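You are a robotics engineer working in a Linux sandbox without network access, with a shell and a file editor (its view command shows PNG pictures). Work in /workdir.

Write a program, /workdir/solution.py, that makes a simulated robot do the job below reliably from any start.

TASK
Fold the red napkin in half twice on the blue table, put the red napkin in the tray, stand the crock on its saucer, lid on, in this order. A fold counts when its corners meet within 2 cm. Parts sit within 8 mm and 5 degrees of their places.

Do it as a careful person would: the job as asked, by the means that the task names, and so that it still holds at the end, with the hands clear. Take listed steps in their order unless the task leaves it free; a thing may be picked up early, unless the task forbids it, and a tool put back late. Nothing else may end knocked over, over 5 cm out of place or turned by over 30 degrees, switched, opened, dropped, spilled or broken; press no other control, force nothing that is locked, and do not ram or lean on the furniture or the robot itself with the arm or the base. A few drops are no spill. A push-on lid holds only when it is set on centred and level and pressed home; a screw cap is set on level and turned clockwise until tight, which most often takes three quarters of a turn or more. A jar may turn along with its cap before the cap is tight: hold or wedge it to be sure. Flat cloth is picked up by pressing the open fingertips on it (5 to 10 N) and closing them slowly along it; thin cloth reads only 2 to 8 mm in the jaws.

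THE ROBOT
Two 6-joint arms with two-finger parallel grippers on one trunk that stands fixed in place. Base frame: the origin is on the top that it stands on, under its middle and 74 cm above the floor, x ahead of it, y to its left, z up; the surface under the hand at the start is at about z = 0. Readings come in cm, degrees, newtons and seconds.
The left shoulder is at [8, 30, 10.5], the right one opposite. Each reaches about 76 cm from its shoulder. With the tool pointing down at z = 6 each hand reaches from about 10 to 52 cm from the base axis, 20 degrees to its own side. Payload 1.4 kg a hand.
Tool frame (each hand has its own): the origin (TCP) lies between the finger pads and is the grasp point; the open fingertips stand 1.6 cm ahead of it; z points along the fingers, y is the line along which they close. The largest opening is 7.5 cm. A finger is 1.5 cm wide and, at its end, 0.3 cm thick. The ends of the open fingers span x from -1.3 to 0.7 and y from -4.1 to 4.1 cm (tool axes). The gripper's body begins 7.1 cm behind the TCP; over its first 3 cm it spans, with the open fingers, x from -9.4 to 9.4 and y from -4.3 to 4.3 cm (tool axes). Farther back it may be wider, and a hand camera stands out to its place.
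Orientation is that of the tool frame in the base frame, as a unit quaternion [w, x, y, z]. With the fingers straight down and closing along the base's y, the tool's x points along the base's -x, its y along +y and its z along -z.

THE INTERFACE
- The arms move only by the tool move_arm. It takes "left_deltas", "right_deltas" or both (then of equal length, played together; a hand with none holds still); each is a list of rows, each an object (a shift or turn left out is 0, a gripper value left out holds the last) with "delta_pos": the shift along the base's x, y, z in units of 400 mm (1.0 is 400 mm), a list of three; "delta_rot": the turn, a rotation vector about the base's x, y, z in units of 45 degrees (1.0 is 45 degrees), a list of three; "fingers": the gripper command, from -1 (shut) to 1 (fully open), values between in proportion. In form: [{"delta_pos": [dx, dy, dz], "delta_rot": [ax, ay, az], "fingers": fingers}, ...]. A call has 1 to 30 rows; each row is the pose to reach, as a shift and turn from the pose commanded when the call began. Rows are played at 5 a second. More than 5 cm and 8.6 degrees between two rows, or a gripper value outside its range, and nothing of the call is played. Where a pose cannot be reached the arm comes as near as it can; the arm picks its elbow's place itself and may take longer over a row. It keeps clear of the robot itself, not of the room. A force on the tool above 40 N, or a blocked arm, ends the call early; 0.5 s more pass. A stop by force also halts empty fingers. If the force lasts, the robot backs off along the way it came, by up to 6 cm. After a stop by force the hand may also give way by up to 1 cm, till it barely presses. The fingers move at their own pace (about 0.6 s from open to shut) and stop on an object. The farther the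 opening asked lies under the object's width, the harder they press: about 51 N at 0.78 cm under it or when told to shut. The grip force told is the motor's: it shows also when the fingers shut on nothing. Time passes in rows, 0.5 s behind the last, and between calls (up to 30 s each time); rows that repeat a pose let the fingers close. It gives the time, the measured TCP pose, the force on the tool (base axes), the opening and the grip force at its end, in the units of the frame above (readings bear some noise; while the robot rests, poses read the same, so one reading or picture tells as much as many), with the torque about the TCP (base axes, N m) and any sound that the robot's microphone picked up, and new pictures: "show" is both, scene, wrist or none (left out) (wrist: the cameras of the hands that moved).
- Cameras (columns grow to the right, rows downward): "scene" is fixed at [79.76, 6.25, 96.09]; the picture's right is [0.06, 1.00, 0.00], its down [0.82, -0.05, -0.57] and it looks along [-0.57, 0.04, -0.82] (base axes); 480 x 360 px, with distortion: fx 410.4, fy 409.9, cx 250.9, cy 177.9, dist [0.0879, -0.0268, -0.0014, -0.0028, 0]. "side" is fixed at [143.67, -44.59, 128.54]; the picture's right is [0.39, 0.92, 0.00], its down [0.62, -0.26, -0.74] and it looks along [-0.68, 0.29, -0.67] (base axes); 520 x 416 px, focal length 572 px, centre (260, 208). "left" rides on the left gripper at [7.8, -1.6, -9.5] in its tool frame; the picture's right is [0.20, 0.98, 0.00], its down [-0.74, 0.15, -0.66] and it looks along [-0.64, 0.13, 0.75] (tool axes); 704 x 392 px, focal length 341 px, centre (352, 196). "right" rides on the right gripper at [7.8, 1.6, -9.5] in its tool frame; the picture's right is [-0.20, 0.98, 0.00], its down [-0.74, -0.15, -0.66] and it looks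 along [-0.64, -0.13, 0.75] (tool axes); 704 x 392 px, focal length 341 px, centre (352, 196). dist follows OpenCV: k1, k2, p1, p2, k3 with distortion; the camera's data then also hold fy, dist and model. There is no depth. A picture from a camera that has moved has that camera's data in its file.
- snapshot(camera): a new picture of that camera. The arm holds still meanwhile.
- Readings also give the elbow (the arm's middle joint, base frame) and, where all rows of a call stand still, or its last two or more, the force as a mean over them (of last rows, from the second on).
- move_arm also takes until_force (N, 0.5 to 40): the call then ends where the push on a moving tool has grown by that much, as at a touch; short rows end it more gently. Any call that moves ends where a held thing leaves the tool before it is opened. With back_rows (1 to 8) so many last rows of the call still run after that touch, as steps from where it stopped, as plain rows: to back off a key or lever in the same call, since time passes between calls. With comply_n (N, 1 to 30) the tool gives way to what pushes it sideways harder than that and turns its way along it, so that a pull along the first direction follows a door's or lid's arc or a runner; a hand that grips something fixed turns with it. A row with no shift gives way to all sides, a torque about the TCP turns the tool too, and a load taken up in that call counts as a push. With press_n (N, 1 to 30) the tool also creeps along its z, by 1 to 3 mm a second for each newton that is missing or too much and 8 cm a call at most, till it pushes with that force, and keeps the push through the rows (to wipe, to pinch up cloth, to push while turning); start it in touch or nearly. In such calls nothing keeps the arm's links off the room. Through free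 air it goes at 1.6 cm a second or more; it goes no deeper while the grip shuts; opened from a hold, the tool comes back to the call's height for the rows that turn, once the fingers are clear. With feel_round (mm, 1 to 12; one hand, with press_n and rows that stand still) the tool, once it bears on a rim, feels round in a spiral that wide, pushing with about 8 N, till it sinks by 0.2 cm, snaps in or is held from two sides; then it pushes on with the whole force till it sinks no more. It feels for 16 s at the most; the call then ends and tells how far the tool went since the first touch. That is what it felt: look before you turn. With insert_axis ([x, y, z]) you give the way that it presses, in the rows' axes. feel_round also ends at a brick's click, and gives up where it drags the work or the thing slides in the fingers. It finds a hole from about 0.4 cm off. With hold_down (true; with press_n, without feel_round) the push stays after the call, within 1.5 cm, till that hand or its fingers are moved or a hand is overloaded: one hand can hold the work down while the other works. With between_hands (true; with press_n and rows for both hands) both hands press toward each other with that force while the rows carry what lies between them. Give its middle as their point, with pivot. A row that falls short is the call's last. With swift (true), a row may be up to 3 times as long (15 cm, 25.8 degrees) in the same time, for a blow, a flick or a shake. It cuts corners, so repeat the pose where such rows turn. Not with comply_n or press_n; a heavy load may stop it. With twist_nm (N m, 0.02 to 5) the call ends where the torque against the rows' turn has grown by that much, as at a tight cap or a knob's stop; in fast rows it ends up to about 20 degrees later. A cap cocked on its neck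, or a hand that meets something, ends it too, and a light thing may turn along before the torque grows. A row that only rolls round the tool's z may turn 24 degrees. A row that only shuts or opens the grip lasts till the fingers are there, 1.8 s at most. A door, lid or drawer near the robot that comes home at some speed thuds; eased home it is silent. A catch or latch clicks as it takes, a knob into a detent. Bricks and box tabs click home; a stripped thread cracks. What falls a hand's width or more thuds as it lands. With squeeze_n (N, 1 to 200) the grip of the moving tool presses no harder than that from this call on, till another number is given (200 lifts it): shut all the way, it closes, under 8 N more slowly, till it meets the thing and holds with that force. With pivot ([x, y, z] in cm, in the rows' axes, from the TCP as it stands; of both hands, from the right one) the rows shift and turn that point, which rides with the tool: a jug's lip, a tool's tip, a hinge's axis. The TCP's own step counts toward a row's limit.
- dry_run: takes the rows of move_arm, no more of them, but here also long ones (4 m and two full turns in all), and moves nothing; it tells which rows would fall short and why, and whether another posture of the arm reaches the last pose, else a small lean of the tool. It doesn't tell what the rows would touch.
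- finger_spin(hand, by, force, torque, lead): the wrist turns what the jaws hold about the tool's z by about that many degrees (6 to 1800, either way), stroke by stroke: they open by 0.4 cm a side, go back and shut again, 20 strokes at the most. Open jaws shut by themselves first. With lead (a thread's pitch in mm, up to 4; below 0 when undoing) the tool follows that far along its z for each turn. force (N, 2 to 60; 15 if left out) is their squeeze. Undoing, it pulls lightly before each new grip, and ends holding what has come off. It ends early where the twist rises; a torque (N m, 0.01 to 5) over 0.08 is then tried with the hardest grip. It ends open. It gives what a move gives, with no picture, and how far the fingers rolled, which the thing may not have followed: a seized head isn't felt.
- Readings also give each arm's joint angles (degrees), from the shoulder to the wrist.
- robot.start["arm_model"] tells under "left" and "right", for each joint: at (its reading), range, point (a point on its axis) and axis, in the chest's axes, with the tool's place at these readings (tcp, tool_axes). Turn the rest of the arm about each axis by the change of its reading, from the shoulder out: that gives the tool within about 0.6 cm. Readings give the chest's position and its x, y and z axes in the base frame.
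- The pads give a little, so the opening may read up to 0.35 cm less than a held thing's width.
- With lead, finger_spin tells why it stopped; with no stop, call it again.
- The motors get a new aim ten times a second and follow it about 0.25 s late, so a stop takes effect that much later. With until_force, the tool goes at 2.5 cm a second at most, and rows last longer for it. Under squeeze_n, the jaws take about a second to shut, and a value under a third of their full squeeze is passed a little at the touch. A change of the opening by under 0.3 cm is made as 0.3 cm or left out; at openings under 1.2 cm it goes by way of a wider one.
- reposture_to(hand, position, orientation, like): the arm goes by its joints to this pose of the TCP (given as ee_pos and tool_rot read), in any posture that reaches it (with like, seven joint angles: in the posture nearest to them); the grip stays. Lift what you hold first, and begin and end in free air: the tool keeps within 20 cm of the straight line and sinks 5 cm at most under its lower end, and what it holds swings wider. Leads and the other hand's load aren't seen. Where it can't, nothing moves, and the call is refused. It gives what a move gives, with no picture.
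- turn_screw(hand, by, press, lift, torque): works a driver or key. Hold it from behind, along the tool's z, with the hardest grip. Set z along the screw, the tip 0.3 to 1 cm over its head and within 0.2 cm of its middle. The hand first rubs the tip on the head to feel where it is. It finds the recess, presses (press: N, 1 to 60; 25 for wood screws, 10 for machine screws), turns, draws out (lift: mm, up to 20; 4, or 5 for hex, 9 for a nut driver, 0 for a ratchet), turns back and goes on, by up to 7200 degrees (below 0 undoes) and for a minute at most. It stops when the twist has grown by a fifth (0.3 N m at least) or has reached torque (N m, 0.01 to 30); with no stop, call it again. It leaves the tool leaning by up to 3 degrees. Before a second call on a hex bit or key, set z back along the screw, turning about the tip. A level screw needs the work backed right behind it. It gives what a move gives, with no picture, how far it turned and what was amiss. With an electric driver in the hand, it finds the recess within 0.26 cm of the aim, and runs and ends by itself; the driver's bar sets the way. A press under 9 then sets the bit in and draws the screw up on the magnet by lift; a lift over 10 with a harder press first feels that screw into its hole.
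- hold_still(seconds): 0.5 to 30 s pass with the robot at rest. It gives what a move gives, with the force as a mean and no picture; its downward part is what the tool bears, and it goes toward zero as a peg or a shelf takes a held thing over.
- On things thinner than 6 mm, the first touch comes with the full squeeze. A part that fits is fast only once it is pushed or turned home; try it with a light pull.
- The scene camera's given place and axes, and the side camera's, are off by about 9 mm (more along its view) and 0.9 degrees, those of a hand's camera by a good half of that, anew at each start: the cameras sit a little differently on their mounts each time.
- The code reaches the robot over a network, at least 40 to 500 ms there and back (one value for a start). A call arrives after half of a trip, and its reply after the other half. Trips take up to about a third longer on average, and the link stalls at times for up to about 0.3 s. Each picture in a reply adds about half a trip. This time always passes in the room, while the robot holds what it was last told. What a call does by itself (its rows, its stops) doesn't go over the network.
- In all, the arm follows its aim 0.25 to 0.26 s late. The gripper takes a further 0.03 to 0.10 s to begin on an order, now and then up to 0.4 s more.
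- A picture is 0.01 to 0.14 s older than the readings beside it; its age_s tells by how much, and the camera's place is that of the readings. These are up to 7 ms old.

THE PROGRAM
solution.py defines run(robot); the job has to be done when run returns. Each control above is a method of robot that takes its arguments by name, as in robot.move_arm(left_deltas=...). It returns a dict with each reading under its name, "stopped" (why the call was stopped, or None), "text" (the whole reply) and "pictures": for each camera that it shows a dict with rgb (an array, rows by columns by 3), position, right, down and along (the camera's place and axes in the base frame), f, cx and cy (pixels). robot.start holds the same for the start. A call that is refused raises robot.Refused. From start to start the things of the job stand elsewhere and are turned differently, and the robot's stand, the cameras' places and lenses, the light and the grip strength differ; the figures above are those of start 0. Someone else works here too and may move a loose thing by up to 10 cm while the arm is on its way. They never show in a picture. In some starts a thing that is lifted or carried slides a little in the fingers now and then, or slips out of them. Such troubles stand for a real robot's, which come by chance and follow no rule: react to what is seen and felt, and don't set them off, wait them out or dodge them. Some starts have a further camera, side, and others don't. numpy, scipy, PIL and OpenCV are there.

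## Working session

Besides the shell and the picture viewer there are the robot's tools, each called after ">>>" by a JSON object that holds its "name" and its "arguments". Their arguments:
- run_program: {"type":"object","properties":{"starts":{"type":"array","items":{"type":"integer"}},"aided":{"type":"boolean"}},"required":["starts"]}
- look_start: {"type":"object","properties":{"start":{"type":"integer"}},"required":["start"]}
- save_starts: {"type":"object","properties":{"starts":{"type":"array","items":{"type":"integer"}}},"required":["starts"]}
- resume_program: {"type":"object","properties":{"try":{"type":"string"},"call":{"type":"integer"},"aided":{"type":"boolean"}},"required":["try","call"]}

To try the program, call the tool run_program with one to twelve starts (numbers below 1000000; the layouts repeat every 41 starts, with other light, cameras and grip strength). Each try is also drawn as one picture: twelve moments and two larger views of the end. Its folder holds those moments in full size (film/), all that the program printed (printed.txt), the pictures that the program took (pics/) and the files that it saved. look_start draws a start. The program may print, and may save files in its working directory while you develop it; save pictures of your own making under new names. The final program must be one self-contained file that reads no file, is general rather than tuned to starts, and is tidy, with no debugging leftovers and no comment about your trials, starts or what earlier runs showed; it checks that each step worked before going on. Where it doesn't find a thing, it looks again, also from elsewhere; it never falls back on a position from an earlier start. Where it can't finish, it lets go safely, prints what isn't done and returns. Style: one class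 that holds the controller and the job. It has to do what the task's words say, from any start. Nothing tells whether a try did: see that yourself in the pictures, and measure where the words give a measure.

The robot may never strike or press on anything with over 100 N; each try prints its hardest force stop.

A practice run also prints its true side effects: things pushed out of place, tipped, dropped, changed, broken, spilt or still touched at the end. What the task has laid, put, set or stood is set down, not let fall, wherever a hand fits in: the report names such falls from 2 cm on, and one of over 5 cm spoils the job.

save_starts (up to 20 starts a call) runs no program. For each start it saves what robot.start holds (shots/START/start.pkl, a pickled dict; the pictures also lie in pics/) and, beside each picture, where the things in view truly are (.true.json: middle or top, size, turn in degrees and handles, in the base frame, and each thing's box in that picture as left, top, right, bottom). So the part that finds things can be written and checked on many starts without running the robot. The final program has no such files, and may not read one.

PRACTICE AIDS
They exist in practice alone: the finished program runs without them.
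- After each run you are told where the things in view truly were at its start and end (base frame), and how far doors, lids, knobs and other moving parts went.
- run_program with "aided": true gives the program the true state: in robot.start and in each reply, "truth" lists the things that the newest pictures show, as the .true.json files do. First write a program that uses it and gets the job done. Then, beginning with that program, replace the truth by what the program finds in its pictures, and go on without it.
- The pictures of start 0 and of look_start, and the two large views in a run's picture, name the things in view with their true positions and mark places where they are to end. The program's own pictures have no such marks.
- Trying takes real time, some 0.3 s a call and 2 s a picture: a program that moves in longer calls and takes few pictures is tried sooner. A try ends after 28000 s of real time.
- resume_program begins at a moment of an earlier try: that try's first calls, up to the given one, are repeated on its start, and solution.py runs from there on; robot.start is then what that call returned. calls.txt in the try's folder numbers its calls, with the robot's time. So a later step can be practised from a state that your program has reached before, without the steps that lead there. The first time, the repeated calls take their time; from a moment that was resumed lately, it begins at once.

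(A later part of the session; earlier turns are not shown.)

View /workdir/tmp/m.png

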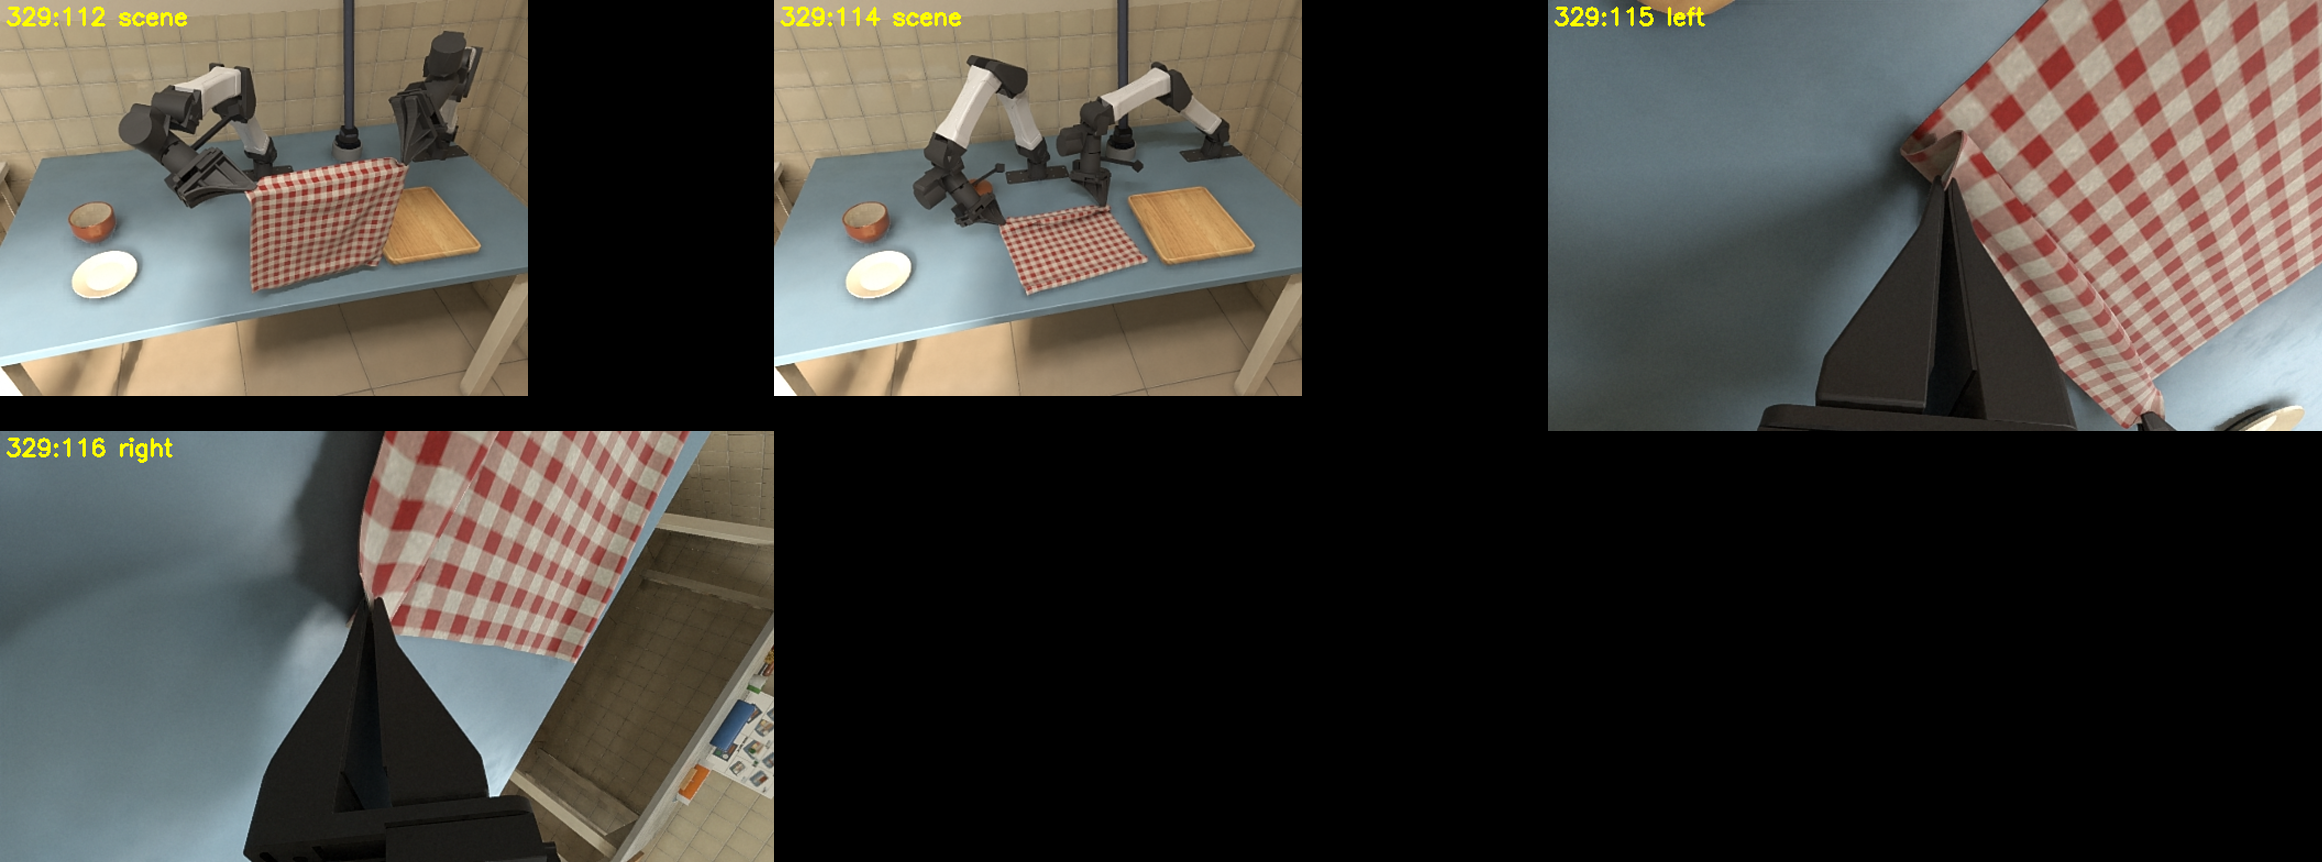

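```bash
cd /workdir; cp -r dev dev_bak016; cat tmp/ed.py; sed -n 1,110p dev/p2_vision.py
```

```text
def edit(p, pairs):
    p='/workdir/'+p; s=open(p).read()
    for a,b in pairs:
        assert s.count(a)==1,(p,a,s.count(a))
        s=s.replace(a,b)
    open(p,'w').write(s)
def between(p,a,b,new):
    p='/workdir/'+p; s=open(p).read(); i=s.index(a); k=s.index(b,i) if b else len(s)
    open(p,'w').write(s[:i]+new+s[k:])


# ---------------------------------------------------------------- cameras and colours

CAMERA_AT = {"left": vec(7.83, -1.6, -9.5), "right": vec(7.83, 1.6, -9.5)}
CAMERA_AXES = {"left": np.array([[0.203, 0.979, 0], [-0.739, 0.153, -0.656], [-0.642, 0.133, 0.755]]),
               "right": np.array([[-0.203, 0.979, 0], [-0.739, -0.153, -0.656], [-0.642, -0.133, 0.755]])}
HAND_LENS = {"f": 340.7, "fy": 340.7, "cx": 352.0, "cy": 196.0, "dist": None}
FINGER = np.array([[0.6, 0, 1.7], [0.6, 0.4, 1.7], [-0.7, 0, 1.7], [0.6, 2.9, -5.9], [0.6, 0, -7.1],
                   [0.6, 2.9, -7.1], [-7, 0, -7.1], [-7, 2.9, -7.1]])


def project(view, points):
    """Pixels and depths of points."""
    d = (np.asarray(points, float) - view["at"]) @ view["axes"].T
    depth = d[..., 2]
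    x, y = d[..., 0] / np.maximum(depth, 0.5), d[..., 1] / np.maximum(depth, 0.5)
    if view["dist"] is not None:
        k1, k2, p1, p2, k3 = view["dist"]
        r2 = np.minimum(x * x + y * y, 1.5)
        k = 1 + r2 * (k1 + r2 * (k2 + r2 * k3))
        x, y = x * k + 2 * p1 * x * y + p2 * (r2 + 2 * x * x), y * k + p1 * (r2 + 2 * y * y) + 2 * p2 * x * y
    return np.stack([view["cx"] + view["f"] * x, view["cy"] + view["fy"] * y], -1), depth


def sample(image, uv, fill=0):
    uv = np.clip(np.asarray(uv, np.float32) - 0.5, -9, 9999)
    if uv.ndim == 2:
        return sample(image, uv[None] + 0.5, fill)[0]
    return cv2.remap(image, uv[..., 0], uv[..., 1], cv2.INTER_LINEAR, borderValue=(fill,) * 4)


def plane(origin, step, shape, z):
    """Points of a level grid; rows run along x and columns along y."""
    i, j = np.indices(shape)
    return np.dstack([origin[0] + i * step, origin[1] + j * step, np.full(shape, float(z))])


def unhidden(at, axes, width, margin):
    """Pixels of a hand camera (placed in the tool frame) that the fingers leave free."""
    free = np.ones((392, 704), np.uint8)
    for side in (-1, 1):
        uv = project(dict(HAND_LENS, at=at, axes=axes), (FINGER + [0, width / 2, 0]) * [1, side, 1])[0]
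        cv2.fillConvexPoly(free, cv2.convexHull(uv.astype(np.int32)), 0)
    free[335:, 150:570] = 0
    return cv2.erode(free, np.ones((2 * margin + 1,) * 2, np.uint8))


def tints(rgb):
    """Log red/green, log blue/green and log brightness, each relative to the blue table."""
    im = cv2.GaussianBlur(rgb.astype(np.float32), (0, 0), 0.6) + 4
    log = np.log(im)
    t = np.dstack([log[..., 0] - log[..., 1], log[..., 2] - log[..., 1], log[..., 1]])
    coarse = t[::3, ::3]
    blue = (coarse[..., 1] - coarse[..., 0] > 0.08) & (coarse[..., 2] > 4.0)
    table = np.median(coarse[blue], axis=0) if blue.sum() > 200 else vec(-0.16, 0.07, 4.66)
    return t - table.astype(np.float32)


def step_up(x, lo, hi):
    return np.clip((x - lo) / (hi - lo), 0, 1)


def materials(t):
    """How much each pixel looks like each material."""
    a, b, light = t[..., 0], t[..., 1], t[..., 2]
    redness, warmth = a + 1.3 * b, a - b
    lit = step_up(light, -1.5, -1.1)
    return {"table": step_up(-warmth, -0.22, -0.12) * step_up(light, -0.9, -0.6),
            "clay": step_up(a, 0.45, 0.58) * step_up(-b, 0.28, 0.38) * step_up(-redness, -0.45, -0.3) * lit,
            "rust": step_up(a, 0.32, 0.45) * step_up(-b, 0.15, 0.25) * step_up(-redness, -0.5, -0.35) * lit,
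            "wood": step_up(-b, 0.3, 0.4) * step_up(a, 0.24, 0.3) * step_up(-a, -0.6, -0.5) * step_up(light, -0.8, -0.5),
            "cream": step_up(-b, 0.08, 0.15) * step_up(b, -0.42, -0.35) * step_up(-a, -0.36, -0.3) * step_up(light, -0.1, 0.15),
            "glaze": step_up(-b, 0.15, 0.22) * step_up(b, -0.48, -0.4) * step_up(-a, -0.42, -0.35) * lit,
            "red": step_up(redness, 0.25, 0.45) * step_up(a, 0.45, 0.6) * step_up(light + a, -1.1, -0.7)}


# ---------------------------------------------------------------- the tray and the crockery

SIZES = {"saucer": (7.0, 1.6), "lid": (5.4, 4.0), "crock": (5.3, 6.5)}  # radius and height
RIMS = {"saucer": (7.0, 1.5), "lid": (5.4, 1.2), "crock": (4.75, 6.5)}  # the same of the edge that is measured
# Of a grasp: how far aside and how high it lies, its depth past the TCP, the opening before and the least after it.
GRASPS = {"crock": (5.0, 5.3, 0.3, 3.2, 0.1), "lid": (0.0, 3.4, 0.7, 5.0, 0.8)}
WELL, SEAT = 0.5, 5.7  # height of the crock's foot on the saucer, and of the lid's foot over the crock's
TRAY = (12.5, 2.0)  # mean half side and height of its rim
STUFF = {"saucer": "cream", "lid": "clay", "crock": "glaze", "tray": "wood"}  # what lies inside that edge
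MAP_ORIGIN, MAP_STEP, MAP_SHAPE = (-12.0, -100.0), 0.5, (200, 400)


def ring(middle, radius, z=0.0):
    a = np.linspace(0, 2 * np.pi, 48, endpoint=False)
    return np.c_[middle[0] + radius * np.cos(a), middle[1] + radius * np.sin(a), np.full(48, z)]


def outline(name, place):
    """Points round a thing's rim; place is its foot's x, y and z or, of the tray, x, y, turn and excess length."""
    if name in RIMS:
        return ring(place, RIMS[name][0], place[2] + RIMS[name][1])
    s = np.linspace(-0.85, 0.85, 16)
    one = np.ones(16)
    rim = np.vstack([np.c_[one, s], np.c_[-s, one], np.c_[-one, -s], np.c_[s, -one]])
    rim = rim * (TRAY[0] + vec(1, -1) * place[3])
    return np.c_[rim, np.full(64, TRAY[1])] @ turn(UP, place[2]).T + vec(place[0], place[1], 0)


def overhead(view, kinds, z):
    """Material maps of a picture, drawn on the level at height z; zero where it shows nothing."""
    points = plane(MAP_ORIGIN, MAP_STEP, MAP_SHAPE, z)
    uv, depth = project(view, points)
    steep = (view["at"][2] - z) / np.linalg.norm(points - view["at"], axis=2)
```

```bash
cd /workdir/dev; wc -l *.py; cat p1_geom.py p2_vision.py p3_cloth.py
```

```text
    93 a_core.py
    93 b_exp.py
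   167 dev_tail.py
     4 main.py
   132 p1_geom.py
   239 p2_vision.py
   124 p3_cloth.py
   344 p4_base.py
   398 p5_spread.py
   117 p6_fold.py
   135 p7_crock.py
    31 p8_job.py
     2 res.py
    26 x1.py
    88 x10.py
    47 x2.py
    35 x3.py
     4 x4.py
    89 x5.py
   100 x6.py
    51 x7.py
    34 x8.py
    76 x9.py
    16 xh.py
  2445 total
import math
from collections import namedtuple

import cv2
import numpy as np
from scipy import ndimage, optimize, spatial
from scipy.spatial.transform import Rotation

HANDS = ("left", "right")
OTHER = {"left": "right", "right": "left"}
MIRROR = {"left": np.ones(6), "right": np.array([-1.0, 1, 1, 1, -1, -1])}
UP = np.array([0.0, 0.0, 1.0])
DOWN = np.diag([-1.0, 1.0, -1.0])
BASE = {"left": np.array([6.0, 30.0]), "right": np.array([6.0, -30.0])}
# Balls that cover the gripper, its camera and its fingers (tool frame: x, y, z, radius).
GRIPPER = np.array([[-4.4, 0, -16.6, 5.5], [-4.4, 0, -10, 5.5], [3, 0, -12, 3], [9, 0, -11.5, 3],
                    [-2, 0, -4.5, 4.5], [0, 0, 0, 1.6]])
APART = 5.5  # least gap between the two arms
POLE = np.array([[0, 0, z, 5.0] for z in range(0, 80, 8)])


def vec(*a):
    return np.array(a, float)


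def unit(v):
    v = np.asarray(v, float)
    return v / max(np.linalg.norm(v), 1e-9)


def turn(axis, degrees):
    return Rotation.from_rotvec(unit(axis) * math.radians(degrees)).as_matrix()


def rotvec(R):
    return Rotation.from_matrix(R).as_rotvec(degrees=True)


def from_quat(q):
    return Rotation.from_quat([q[1], q[2], q[3], q[0]]).as_matrix()


def to_quat(R):
    q = Rotation.from_matrix(R).as_quat()
    return [float(q[3]), float(q[0]), float(q[1]), float(q[2])]


def heading(v):
    return math.degrees(math.atan2(v[1], v[0]))


def wrap(a, period=360.0):
    return (a + period / 2) % period - period / 2


def tool(yaw, lean=0.0, toward=None):
    """Tool frame turned by yaw about the vertical, its fingers leaning toward a heading."""
    toward = math.radians(yaw if toward is None else toward)
    return turn([math.sin(toward), -math.cos(toward), 0], lean) @ turn(UP, yaw) @ DOWN


def dipped(R, low):
    """The tool tilted so that its finger toward a level vector is the lower one, by as many degrees as that is long."""
    return turn(np.cross(UP, R[:, 1]), low[:2] @ R[:2, 1]) @ R


def aligned(x, z):
    """The tool frame with this x whose fingers point as nearly as can be along z."""
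    x = unit(x)
    z = unit(z - (z @ x) * x)
    return np.column_stack([x, np.cross(z, x), z])


def joints(hand, p, R):
    """Base, shoulder, elbow, wrist pitch, wrist yaw and roll angles of a tool pose; out of reach, the arm is straight."""
    x, z = R[:, 0], R[:, 2]
    w = p - 4.4 * x - 16.63 * z
    az = math.atan2(w[1] - BASE[hand][1], w[0] - BASE[hand][0])
    rad, lat = vec(math.cos(az), math.sin(az), 0), vec(-math.sin(az), math.cos(az), 0)
    pitch = math.atan2(z @ rad, z[2]) % (2 * math.pi)
    r = math.hypot(*(w[:2] - BASE[hand])) - 2.0 - 7.4 * math.sin(pitch)
    h = w[2] - 10.5 - 7.4 * math.cos(pitch)
    bend = math.acos(max(-1.0, min(1.0, (r * r + h * h - 26.4 ** 2 - 25.22 ** 2) / (2 * 26.4 * 25.22))))
    shoulder = math.atan2(r, h) - math.atan2(25.22 * math.sin(bend), 26.4 + 25.22 * math.cos(bend))
    elbow = bend + math.radians(13.76)
    x0 = math.cos(pitch) * rad - math.sin(pitch) * UP
    roll = math.atan2(x @ np.cross(z, x0), x @ x0)
    return np.degrees([az, shoulder, elbow, pitch - shoulder - elbow, math.asin(np.clip(z @ lat, -1, 1)), roll])


def forward(hand, q):
    """Tool pose at the angles that joints() gives."""
    az, shoulder, elbow, wrist, side, roll = np.radians(q)
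    rad, lat = vec(math.cos(az), math.sin(az), 0), vec(-math.sin(az), math.cos(az), 0)
    link = lambda a: math.sin(a) * rad + math.cos(a) * UP
    pitch = shoulder + elbow + wrist
    w = vec(*BASE[hand], 10.5) + 2 * rad + 26.4 * link(shoulder)
    w = w + 25.22 * link(shoulder + elbow - math.radians(13.76)) + 7.4 * link(pitch)
    z = math.cos(side) * link(pitch) + math.sin(side) * lat
    x0 = link(pitch + math.pi / 2)
    x = math.cos(roll) * x0 + math.sin(roll) * np.cross(z, x0)
    return w + 4.4 * x + 16.63 * z, np.column_stack([x, np.cross(z, x), z])


def slack(q):
    """Degrees between joint angles and their nearest limit."""
    return min(140 - abs(q[0]), q[1] + 35, 112 - q[1], q[2] - 30, 170 - q[2],
               87 - abs(q[3]), 85 - abs(q[4]), 117 - abs(q[5]))


def body(hand, q):
    """The arm as balls: rows of x, y, z and radius."""
    az, shoulder, elbow = np.radians(q[:3])
    rad = vec(math.cos(az), math.sin(az), 0)
    link = lambda a: math.sin(a) * rad + math.cos(a) * UP
    s = vec(*BASE[hand], 10.5) + 2 * rad
    e = s + 26.4 * link(shoulder)
    w = e + 25.22 * link(shoulder + elbow - math.radians(13.76))
    p, R = forward(hand, q)
    arm = [s, (s + e) / 2, e, (2 * e + w) / 3, (e + 2 * w) / 3, w]
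    return np.vstack([np.c_[arm, np.full(6, 5.5)], np.c_[p + GRIPPER[:, :3] @ R.T, GRIPPER[:, 3]]])


def gap(a, b):
    """Least distance between two sets of balls."""
    return (np.linalg.norm(a[:, None, :3] - b[None, :, :3], axis=2) - a[:, None, 3] - b[None, :, 3]).min()


def unhindered(hand, q):
    """Whether the arm, in this posture, keeps off its own base and the robot's pole."""
    balls = body(hand, q)
    return gap(balls[7:], np.vstack([balls[:2], [*BASE[hand], 4, 5]])) > 0.1 and gap(balls[2:], POLE) > 3.5


# ---------------------------------------------------------------- cameras and colours

CAMERA_AT = {"left": vec(7.83, -1.6, -9.5), "right": vec(7.83, 1.6, -9.5)}
CAMERA_AXES = {"left": np.array([[0.203, 0.979, 0], [-0.739, 0.153, -0.656], [-0.642, 0.133, 0.755]]),
               "right": np.array([[-0.203, 0.979, 0], [-0.739, -0.153, -0.656], [-0.642, -0.133, 0.755]])}
HAND_LENS = {"f": 340.7, "fy": 340.7, "cx": 352.0, "cy": 196.0, "dist": None}
FINGER = np.array([[0.6, 0, 1.7], [0.6, 0.4, 1.7], [-0.7, 0, 1.7], [0.6, 2.9, -5.9], [0.6, 0, -7.1],
                   [0.6, 2.9, -7.1], [-7, 0, -7.1], [-7, 2.9, -7.1]])


def project(view, points):
    """Pixels and depths of points."""
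    d = (np.asarray(points, float) - view["at"]) @ view["axes"].T
    depth = d[..., 2]
    x, y = d[..., 0] / np.maximum(depth, 0.5), d[..., 1] / np.maximum(depth, 0.5)
    if view["dist"] is not None:
        k1, k2, p1, p2, k3 = view["dist"]
        r2 = np.minimum(x * x + y * y, 1.5)
        k = 1 + r2 * (k1 + r2 * (k2 + r2 * k3))
        x, y = x * k + 2 * p1 * x * y + p2 * (r2 + 2 * x * x), y * k + p1 * (r2 + 2 * y * y) + 2 * p2 * x * y
    return np.stack([view["cx"] + view["f"] * x, view["cy"] + view["fy"] * y], -1), depth


def sample(image, uv, fill=0):
    uv = np.clip(np.asarray(uv, np.float32) - 0.5, -9, 9999)
    if uv.ndim == 2:
        return sample(image, uv[None] + 0.5, fill)[0]
    return cv2.remap(image, uv[..., 0], uv[..., 1], cv2.INTER_LINEAR, borderValue=(fill,) * 4)


def plane(origin, step, shape, z):
    """Points of a level grid; rows run along x and columns along y."""
    i, j = np.indices(shape)
    return np.dstack([origin[0] + i * step, origin[1] + j * step, np.full(shape, float(z))])


def unhidden(at, axes, width, margin):
    """Pixels of a hand camera (placed in the tool frame) that the fingers leave free."""
    free = np.ones((392, 704), np.uint8)
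    for side in (-1, 1):
        uv = project(dict(HAND_LENS, at=at, axes=axes), (FINGER + [0, width / 2, 0]) * [1, side, 1])[0]
        cv2.fillConvexPoly(free, cv2.convexHull(uv.astype(np.int32)), 0)
    free[335:, 150:570] = 0
    return cv2.erode(free, np.ones((2 * margin + 1,) * 2, np.uint8))


def tints(rgb):
    """Log red/green, log blue/green and log brightness, each relative to the blue table."""
    im = cv2.GaussianBlur(rgb.astype(np.float32), (0, 0), 0.6) + 4
    log = np.log(im)
    t = np.dstack([log[..., 0] - log[..., 1], log[..., 2] - log[..., 1], log[..., 1]])
    coarse = t[::3, ::3]
    blue = (coarse[..., 1] - coarse[..., 0] > 0.08) & (coarse[..., 2] > 4.0)
    table = np.median(coarse[blue], axis=0) if blue.sum() > 200 else vec(-0.16, 0.07, 4.66)
    return t - table.astype(np.float32)


def step_up(x, lo, hi):
    return np.clip((x - lo) / (hi - lo), 0, 1)


def materials(t):
    """How much each pixel looks like each material."""
    a, b, light = t[..., 0], t[..., 1], t[..., 2]
    redness, warmth = a + 1.3 * b, a - b
    lit = step_up(light, -1.5, -1.1)
    return {"table": step_up(-warmth, -0.22, -0.12) * step_up(light, -0.9, -0.6),
            "clay": step_up(a, 0.45, 0.58) * step_up(-b, 0.28, 0.38) * step_up(-redness, -0.45, -0.3) * lit,
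            "rust": step_up(a, 0.32, 0.45) * step_up(-b, 0.15, 0.25) * step_up(-redness, -0.5, -0.35) * lit,
            "wood": step_up(-b, 0.3, 0.4) * step_up(a, 0.24, 0.3) * step_up(-a, -0.6, -0.5) * step_up(light, -0.8, -0.5),
            "cream": step_up(-b, 0.08, 0.15) * step_up(b, -0.42, -0.35) * step_up(-a, -0.36, -0.3) * step_up(light, -0.1, 0.15),
            "glaze": step_up(-b, 0.15, 0.22) * step_up(b, -0.48, -0.4) * step_up(-a, -0.42, -0.35) * lit,
            "red": step_up(redness, 0.25, 0.45) * step_up(a, 0.45, 0.6) * step_up(light + a, -1.1, -0.7)}


# ---------------------------------------------------------------- the tray and the crockery

SIZES = {"saucer": (7.0, 1.6), "lid": (5.4, 4.0), "crock": (5.3, 6.5)}  # radius and height
RIMS = {"saucer": (7.0, 1.5), "lid": (5.4, 1.2), "crock": (4.75, 6.5)}  # the same of the edge that is measured
# Of a grasp: how far aside and how high it lies, its depth past the TCP, the opening before and the least after it.
GRASPS = {"crock": (5.0, 5.3, 0.3, 3.2, 0.1), "lid": (0.0, 3.4, 0.7, 5.0, 0.8)}
WELL, SEAT = 0.5, 5.7  # height of the crock's foot on the saucer, and of the lid's foot over the crock's
TRAY = (12.5, 2.0)  # mean half side and height of its rim
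STUFF = {"saucer": "cream", "lid": "clay", "crock": "glaze", "tray": "wood"}  # what lies inside that edge
MAP_ORIGIN, MAP_STEP, MAP_SHAPE = (-12.0, -100.0), 0.5, (200, 400)


def ring(middle, radius, z=0.0):
    a = np.linspace(0, 2 * np.pi, 48, endpoint=False)
    return np.c_[middle[0] + radius * np.cos(a), middle[1] + radius * np.sin(a), np.full(48, z)]


def outline(name, place):
    """Points round a thing's rim; place is its foot's x, y and z or, of the tray, x, y, turn and excess length."""
    if name in RIMS:
        return ring(place, RIMS[name][0], place[2] + RIMS[name][1])
    s = np.linspace(-0.85, 0.85, 16)
    one = np.ones(16)
    rim = np.vstack([np.c_[one, s], np.c_[-s, one], np.c_[-one, -s], np.c_[s, -one]])
    rim = rim * (TRAY[0] + vec(1, -1) * place[3])
    return np.c_[rim, np.full(64, TRAY[1])] @ turn(UP, place[2]).T + vec(place[0], place[1], 0)


def overhead(view, kinds, z):
    """Material maps of a picture, drawn on the level at height z; zero where it shows nothing."""
    points = plane(MAP_ORIGIN, MAP_STEP, MAP_SHAPE, z)
    uv, depth = project(view, points)
    steep = (view["at"][2] - z) / np.linalg.norm(points - view["at"], axis=2)
    seen = sample(view["free"].astype(np.float32), uv) * (depth > 3) * (steep > 0.35)
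    return [(sample(view["is"][k], uv) * seen).astype(np.float32) for k in kinds]


def band(image, inner, outer):
    r = np.hypot(*(np.indices((41, 41)) - 20.0)) * MAP_STEP
    kernel = ((r >= inner) & (r <= outer)).astype(np.float32)
    return cv2.filter2D(image, -1, kernel / kernel.sum(), borderType=cv2.BORDER_CONSTANT)


def likeness(view, name):
    """Map of how well the picture shows the thing at each place, from 0 to 1."""
    if name == "crock":
        glaze, rust, table = overhead(view, ("glaze", "rust", "table"), 6.3)
        fit = np.clip(band(glaze - table - rust, 0, 4), 0, 1) * np.minimum(1, 3 * band(rust, 4.4, 6.2))
        return np.clip(fit, 0, 1) * np.clip(2.5 * band(table, 6.5, 8.5), 0, 1)
    if name == "napkin":
        red, table = overhead(view, ("red", "table"), 2)
        return np.clip(4 * band(red, 0, 6), 0, 1) * np.clip(1 - band(table, 0, 4), 0, 1)
    stuff, table = overhead(view, (STUFF[name], "table"), 1.5)
    if name == "tray":
        return np.clip(band(stuff - 2 * table, 0, 10), 0, 1)
    r = RIMS[name][0]
    return np.clip(band(stuff - table, 0, r - 0.5), 0, 1) * np.clip(1.3 * band(table - stuff, r + 0.8, r + 2.5), 0, 1)


def spot(views, name, taken=()):
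    """Where the pictures best agree on a thing, or None."""
    maps = [likeness(v, name) for v in views]
    xy = plane(MAP_ORIGIN, MAP_STEP, MAP_SHAPE, 0)[..., :2]
    total = cv2.GaussianBlur(sum(cv2.dilate(m, np.ones((7, 7))) ** 2 for m in maps), (0, 0), 3)
    for place, radius in taken:
        total[np.linalg.norm(xy - place[:2], axis=2) < radius] = 0
    peak = xy[np.unravel_index(total.argmax(), total.shape)]
    weight = sum(m ** 3 for m in maps) * (np.linalg.norm(xy - peak, axis=2) < (8 if name == "tray" else 4))
    if total.max() < 0.15 or weight.sum() <= 0:
        return None
    place = (xy * weight[..., None]).sum((0, 1)) / weight.sum()
    return tray_turn(views, place) if name == "tray" else vec(*place, 0)


def tray_turn(views, near):
    """The tray's middle and turn, from a rough middle."""
    evidence = sum(w - t for w, t in (overhead(v, ("wood", "table"), 1.5) for v in views))
    i, j = np.round((near - MAP_ORIGIN) / MAP_STEP).astype(int)
    patch = np.tanh(np.pad(evidence, 50)[i:i + 101, j:j + 101])
    grid = (np.indices((69, 69)) - 34.0).transpose(1, 2, 0) * MAP_STEP
    best = (-np.inf,)
    for angle in range(-45, 45, 3):
        inside = np.abs(grid @ turn(UP, angle)[:2, :2]).max(2) < TRAY[0]
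        fit = cv2.matchTemplate(patch, inside.astype(np.float32), cv2.TM_CCORR)
        shift = np.array(np.unravel_index(fit.argmax(), fit.shape)) - 16
        best = max(best, (fit.max(), *(MAP_ORIGIN + (np.array([i, j]) + shift) * MAP_STEP), angle))
    return vec(*best[1:], 0)


def rim_edges(view, name, place, reach):
    """Rim points that the picture shows: their indices, pixels and normals."""
    rim = outline(name, place)
    uv, depth = project(view, rim)
    along = project(view, rim + 0.01 * (np.roll(rim, -1, 0) - np.roll(rim, 1, 0)))[0] - uv
    if name == "tray":
        along = project(view, rim + 0.01 * np.repeat(rim[1::16] - rim[::16], 16, axis=0))[0] - uv
    normal = np.c_[-along[:, 1], along[:, 0]] / (np.linalg.norm(along, axis=1)[:, None] + 1e-9)
    offsets = np.arange(-reach - 4, reach + 4.1, 0.5)
    line = uv[:, None] + normal[:, None] * offsets[:, None]
    warm, free = sample(view["warm"], line), sample(view["free"], line)
    stuff, table = sample(view["is"][STUFF[name]], line), sample(view["is"]["table"], line)
    inner = np.maximum(stuff[:, 2:-14], stuff[:, 5:-11])
    outer = np.maximum(table[:, 16:], warm[:, 16:] < -2)
    if name == "lid":
        outer = np.maximum(outer, sample(view["is"]["glaze"], line)[:, 16:])
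    if name == "crock":
        warm, rust = -60 * sample(view["tints"][..., 0], line), sample(view["is"]["rust"], line)
        outer = np.maximum(rust[:, 10:-6], rust[:, 12:-4])
    drop = (warm[:, 6:-10] - warm[:, 10:-6]) * (inner > 0.4) * (outer > 0.4) * free[:, 16:] * free[:, :-16]
    rows = np.arange(len(rim))
    k = np.clip(drop.argmax(1), 1, drop.shape[1] - 2)
    a, m, b = drop[rows, k - 1], drop[rows, k], drop[rows, k + 1]
    found = uv + normal * (offsets[8 + k] + 0.5 * np.clip(0.5 * (a - b) / (a - 2 * m + b - 1e-6), -0.5, 0.5))[:, None]
    # On the near side the wall under the rim would be taken for it.
    outward = rim - vec(place[0], place[1], rim[0, 2])
    sight = view["at"] - rim
    facing = (outward * sight).sum(1) / np.linalg.norm(outward, axis=1) / sight[:, 2]
    limit = 0.3 if name == "tray" else 1.5
    good = (m > 7) & (depth > 4) & (facing < limit) & (sight[:, 2] > 0.4 * np.linalg.norm(sight, axis=1))
    return rows[good], found[good], normal[good]


def measure(views, name, place):
    """A thing's place fitted to its rim in the pictures, from a rough one; None if it is not there."""
    place = np.array(place, float)
    free = 3 if name == "tray" else 2

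    def misfit(x):
        rim = outline(name, np.r_[x, place[free:]])
        return np.concatenate([((project(v, rim[k])[0] - uv) * normal).sum(1) for v, k, uv, normal in seen])
    for reach in (22, 10, 5):
        seen = [(v, *rim_edges(v, name, place, reach)) for v in views]
        if sum(len(s[1]) for s in seen) < 12:
            return None
        fit = optimize.least_squares(misfit, place[:free], loss="cauchy", f_scale=reach / 4)
        place[:free] = fit.x
    snug = np.concatenate([s[1] for s in seen])[np.abs(fit.fun) < 2.5]
    return place if len(set(snug)) >= 14 else None


def fingertips(view):
    """Pixels of the two open fingertips in a hand picture, where they stand out."""
    grey = cv2.GaussianBlur(view["rgb"].max(2), (0, 0), 0.8).astype(np.float32)
    camera = dict(HAND_LENS, at=CAMERA_AT[view["name"]], axes=CAMERA_AXES[view["name"]])
    found = {}
    for side in (-1, 1):
        u, v = project(camera, tip_point(side, view["width"]))[0].astype(int)
        patch = grey[v - 42:v + 75, u - 55:u + 55]
        dark = np.percentile(patch[-25:], 15)
        level = min(dark + 28, (dark + np.percentile(patch[:40], 30)) / 2)
        count, labels = cv2.connectedComponents((patch < level).astype(np.uint8))
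        if not labels[-1].any() or level < dark + 14:
            continue
        rows, cols = np.nonzero(labels == np.bincount(labels[-1][labels[-1] > 0]).argmax())
        top = rows.min()
        if top > 2 and (rows == top + 6).sum() < 18 and 10 < (rows == top + 25).sum() < 42:
            found[side] = vec(cols[rows < top + 3].mean() + u - 54.5, top + v - 42)
    return found


def tip_point(side, width):
    return vec(0.5, side * (width / 2 + 0.22), 1.63)


# ---------------------------------------------------------------- the napkin

SIDE = 31.4
CELL, CELLS = 0.25, 320  # the grid on which the napkin is mapped
Shape = namedtuple("Shape", "cells rim area")  # the napkin as it lies, seen from above


def table_top(views):
    """Mask of the blue table on the coarse map."""
    votes = sum(overhead(v, ("table",), 0)[0] * (1 if v["name"] in HANDS else 0.2) for v in views)
    blue = cv2.morphologyEx((votes > 0.9).astype(np.uint8), cv2.MORPH_OPEN, np.ones((9, 9), np.uint8))
    count, labels, stats, _ = cv2.connectedComponentsWithStats(blue)
    cells = np.argwhere(labels == 1 + stats[1:, cv2.CC_STAT_AREA].argmax())[:, ::-1]
    return cv2.fillConvexPoly(np.zeros_like(blue), cv2.convexHull(cells.astype(np.int32)), 1)


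def distance_to(name, place, xy):
    """Level distance from points to a rigid thing; negative inside it."""
    if name in RIMS:
        return np.linalg.norm(xy - place[:2], axis=-1) - SIZES[name][0]
    local = np.abs((xy - place[:2]) @ turn(UP, place[2])[:2, :2]) - TRAY[0] - vec(1, -1) * place[3]
    return np.linalg.norm(np.maximum(local, 0), axis=-1) + np.minimum(local.max(-1), 0)


def cloth_evidence(view, points, hidden):
    """For a grid of points: how well the picture shows them, and whether as napkin or as bare table."""
    uv, depth = project(view, points)
    sight = view["at"] - points
    far = np.linalg.norm(sight, axis=2)
    t = sample(view["tints"], uv)
    seen = (sample(view["free"], uv) > 0) & (depth > 3) & (sight[..., 2] > 0.45 * far)
    for x, y, z, radius in hidden:
        along = np.clip(((vec(x, y, z) - points) * sight).sum(2) / far ** 2, 0, 1)
        seen &= np.linalg.norm(points + along[..., None] * sight - vec(x, y, z), axis=2) > radius
    warmth = t[..., 0] - t[..., 1]
    red = (sample(view["is"]["red"], uv) > 0.5) & seen
    red = cv2.morphologyEx(red.astype(np.uint8), cv2.MORPH_OPEN, np.ones((2, 2), np.uint8))
    near_red = cv2.distanceTransform(1 - red, cv2.DIST_L2, 3) * CELL < 1.9
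    cloth = seen & ((red > 0) | near_red & (warmth > 0.2) & (t[..., 1] > -0.36) & (t[..., 2] > -1.5))
    bare = seen & ~cloth & (t[..., 2] > -1.0)
    quality = view["f"] / far * (sight[..., 2] / far) ** 2
    return quality * cloth, quality * bare


def silhouette(cloth, bare):
    """Mask of the largest patch where the evidence speaks for the napkin."""
    square = np.ones((3, 3), np.uint8)
    mask = cv2.morphologyEx((cloth > bare).astype(np.uint8), cv2.MORPH_CLOSE, square)
    mask = cv2.morphologyEx(ndimage.binary_fill_holes(mask).astype(np.uint8), cv2.MORPH_OPEN, square)
    count, labels, stats, _ = cv2.connectedComponentsWithStats(cv2.dilate(mask, square))
    return mask * (labels == 1 + stats[1:, cv2.CC_STAT_AREA].argmax()) if count > 1 else mask


def shape_of(xy, mask):
    contours = cv2.findContours(mask, cv2.RETR_EXTERNAL, cv2.CHAIN_APPROX_NONE)[0]
    return Shape(xy[mask > 0], xy[0, 0] + CELL * np.vstack(contours)[:, 0, ::-1], mask.sum() * CELL ** 2)


def pointed(shape):
    """How far each point of the outline juts out: 0 on a straight edge and 1 at a square corner."""
    around = spatial.cKDTree(shape.cells).query_ball_point(shape.rim, 4.0, return_length=True) * CELL ** 2
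    return np.clip(2 - around / (4 * math.pi), 0, 1)


def inward(shape, point):
    """The way from a point of the outline into the cloth."""
    return unit(shape.cells[np.linalg.norm(shape.cells - point, axis=1) < 5].mean(0) - point)


def nearest(points, point):
    return points[np.linalg.norm(points - point, axis=1).argmin()]


def corners(shape, ahead):
    """Corners of the four straight sides that fit the outline: far left, near left, near right, far right."""
    rim = shape.rim
    box = cv2.boxPoints(cv2.minAreaRect(rim.astype(np.float32))).astype(float)
    for reach in (2.5, 1.2, 0.7):
        lines = []
        for a, b in zip(box, np.roll(box, -1, 0)):
            along = unit(b - a)
            s, off = (rim - a) @ along, (rim - a) @ (-along[1], along[0])
            used = (s > 1) & (s < np.linalg.norm(b - a) - 1) & (np.abs(off) < reach)
            if used.sum() > 12:
                fit = cv2.fitLine(rim[used].astype(np.float32), cv2.DIST_L1, 0, 0.01, 0.01)[:, 0].astype(float)
                if abs(fit[:2] @ along) > 0.95:
                    along, a = fit[:2], fit[2:]
            normal = vec(-along[1], along[0])
            normal *= np.sign(normal @ (a - box.mean(0)))
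            lines.append([*normal, normal @ a + CELL / 2])
        lines = np.array(lines)
        box = np.array([np.linalg.lstsq(lines[[k - 1, k], :2], lines[[k - 1, k], 2], rcond=None)[0] for k in range(4)])
    box = box[np.argsort([heading(c - box.mean(0)) for c in box])]
    return np.roll(box, -np.argmax([unit(box[k] - box[(k + 1) % 4]) @ ahead[:2] for k in range(4)]), 0)


def sides(box):
    """Lengths of the left, near, right and far side."""
    return np.linalg.norm(box - np.roll(box, -1, 0), axis=1)


def blunt(shape, box):
    """How far the cloth falls short of each corner."""
    return np.array([np.linalg.norm(nearest(shape.rim, c) - c) for c in box])


def ragged(rim, box):
    """How far points of the outline stray from the four sides."""
    polygon = box.astype(np.float32)
    return np.percentile([abs(cv2.pointPolygonTest(polygon, (float(x), float(y)), True)) for x, y in rim], 98)


def unevenness(shape, box):
    """How badly the napkin lies from its far side to past its middle line; under 1 if it is flat there.

    Its near side may be turned over, since that falls open when the napkin hangs.
    """
    along = unit(box[0] - box[3])
    back = vec(-along[1], along[0])
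    skew = max(abs(unit(box[1] - box[0]) @ along), abs(unit(box[2] - box[3]) @ along))
    return max(abs(sides(box)[3] - SIDE) / 1.3, skew / 0.1, blunt(shape, box)[[0, 3]].max() / 1.5,
               ragged(shape.rim[(shape.rim - box[0]) @ back < 19], box) / 0.9, 22 / sides(box).min().clip(1))
```

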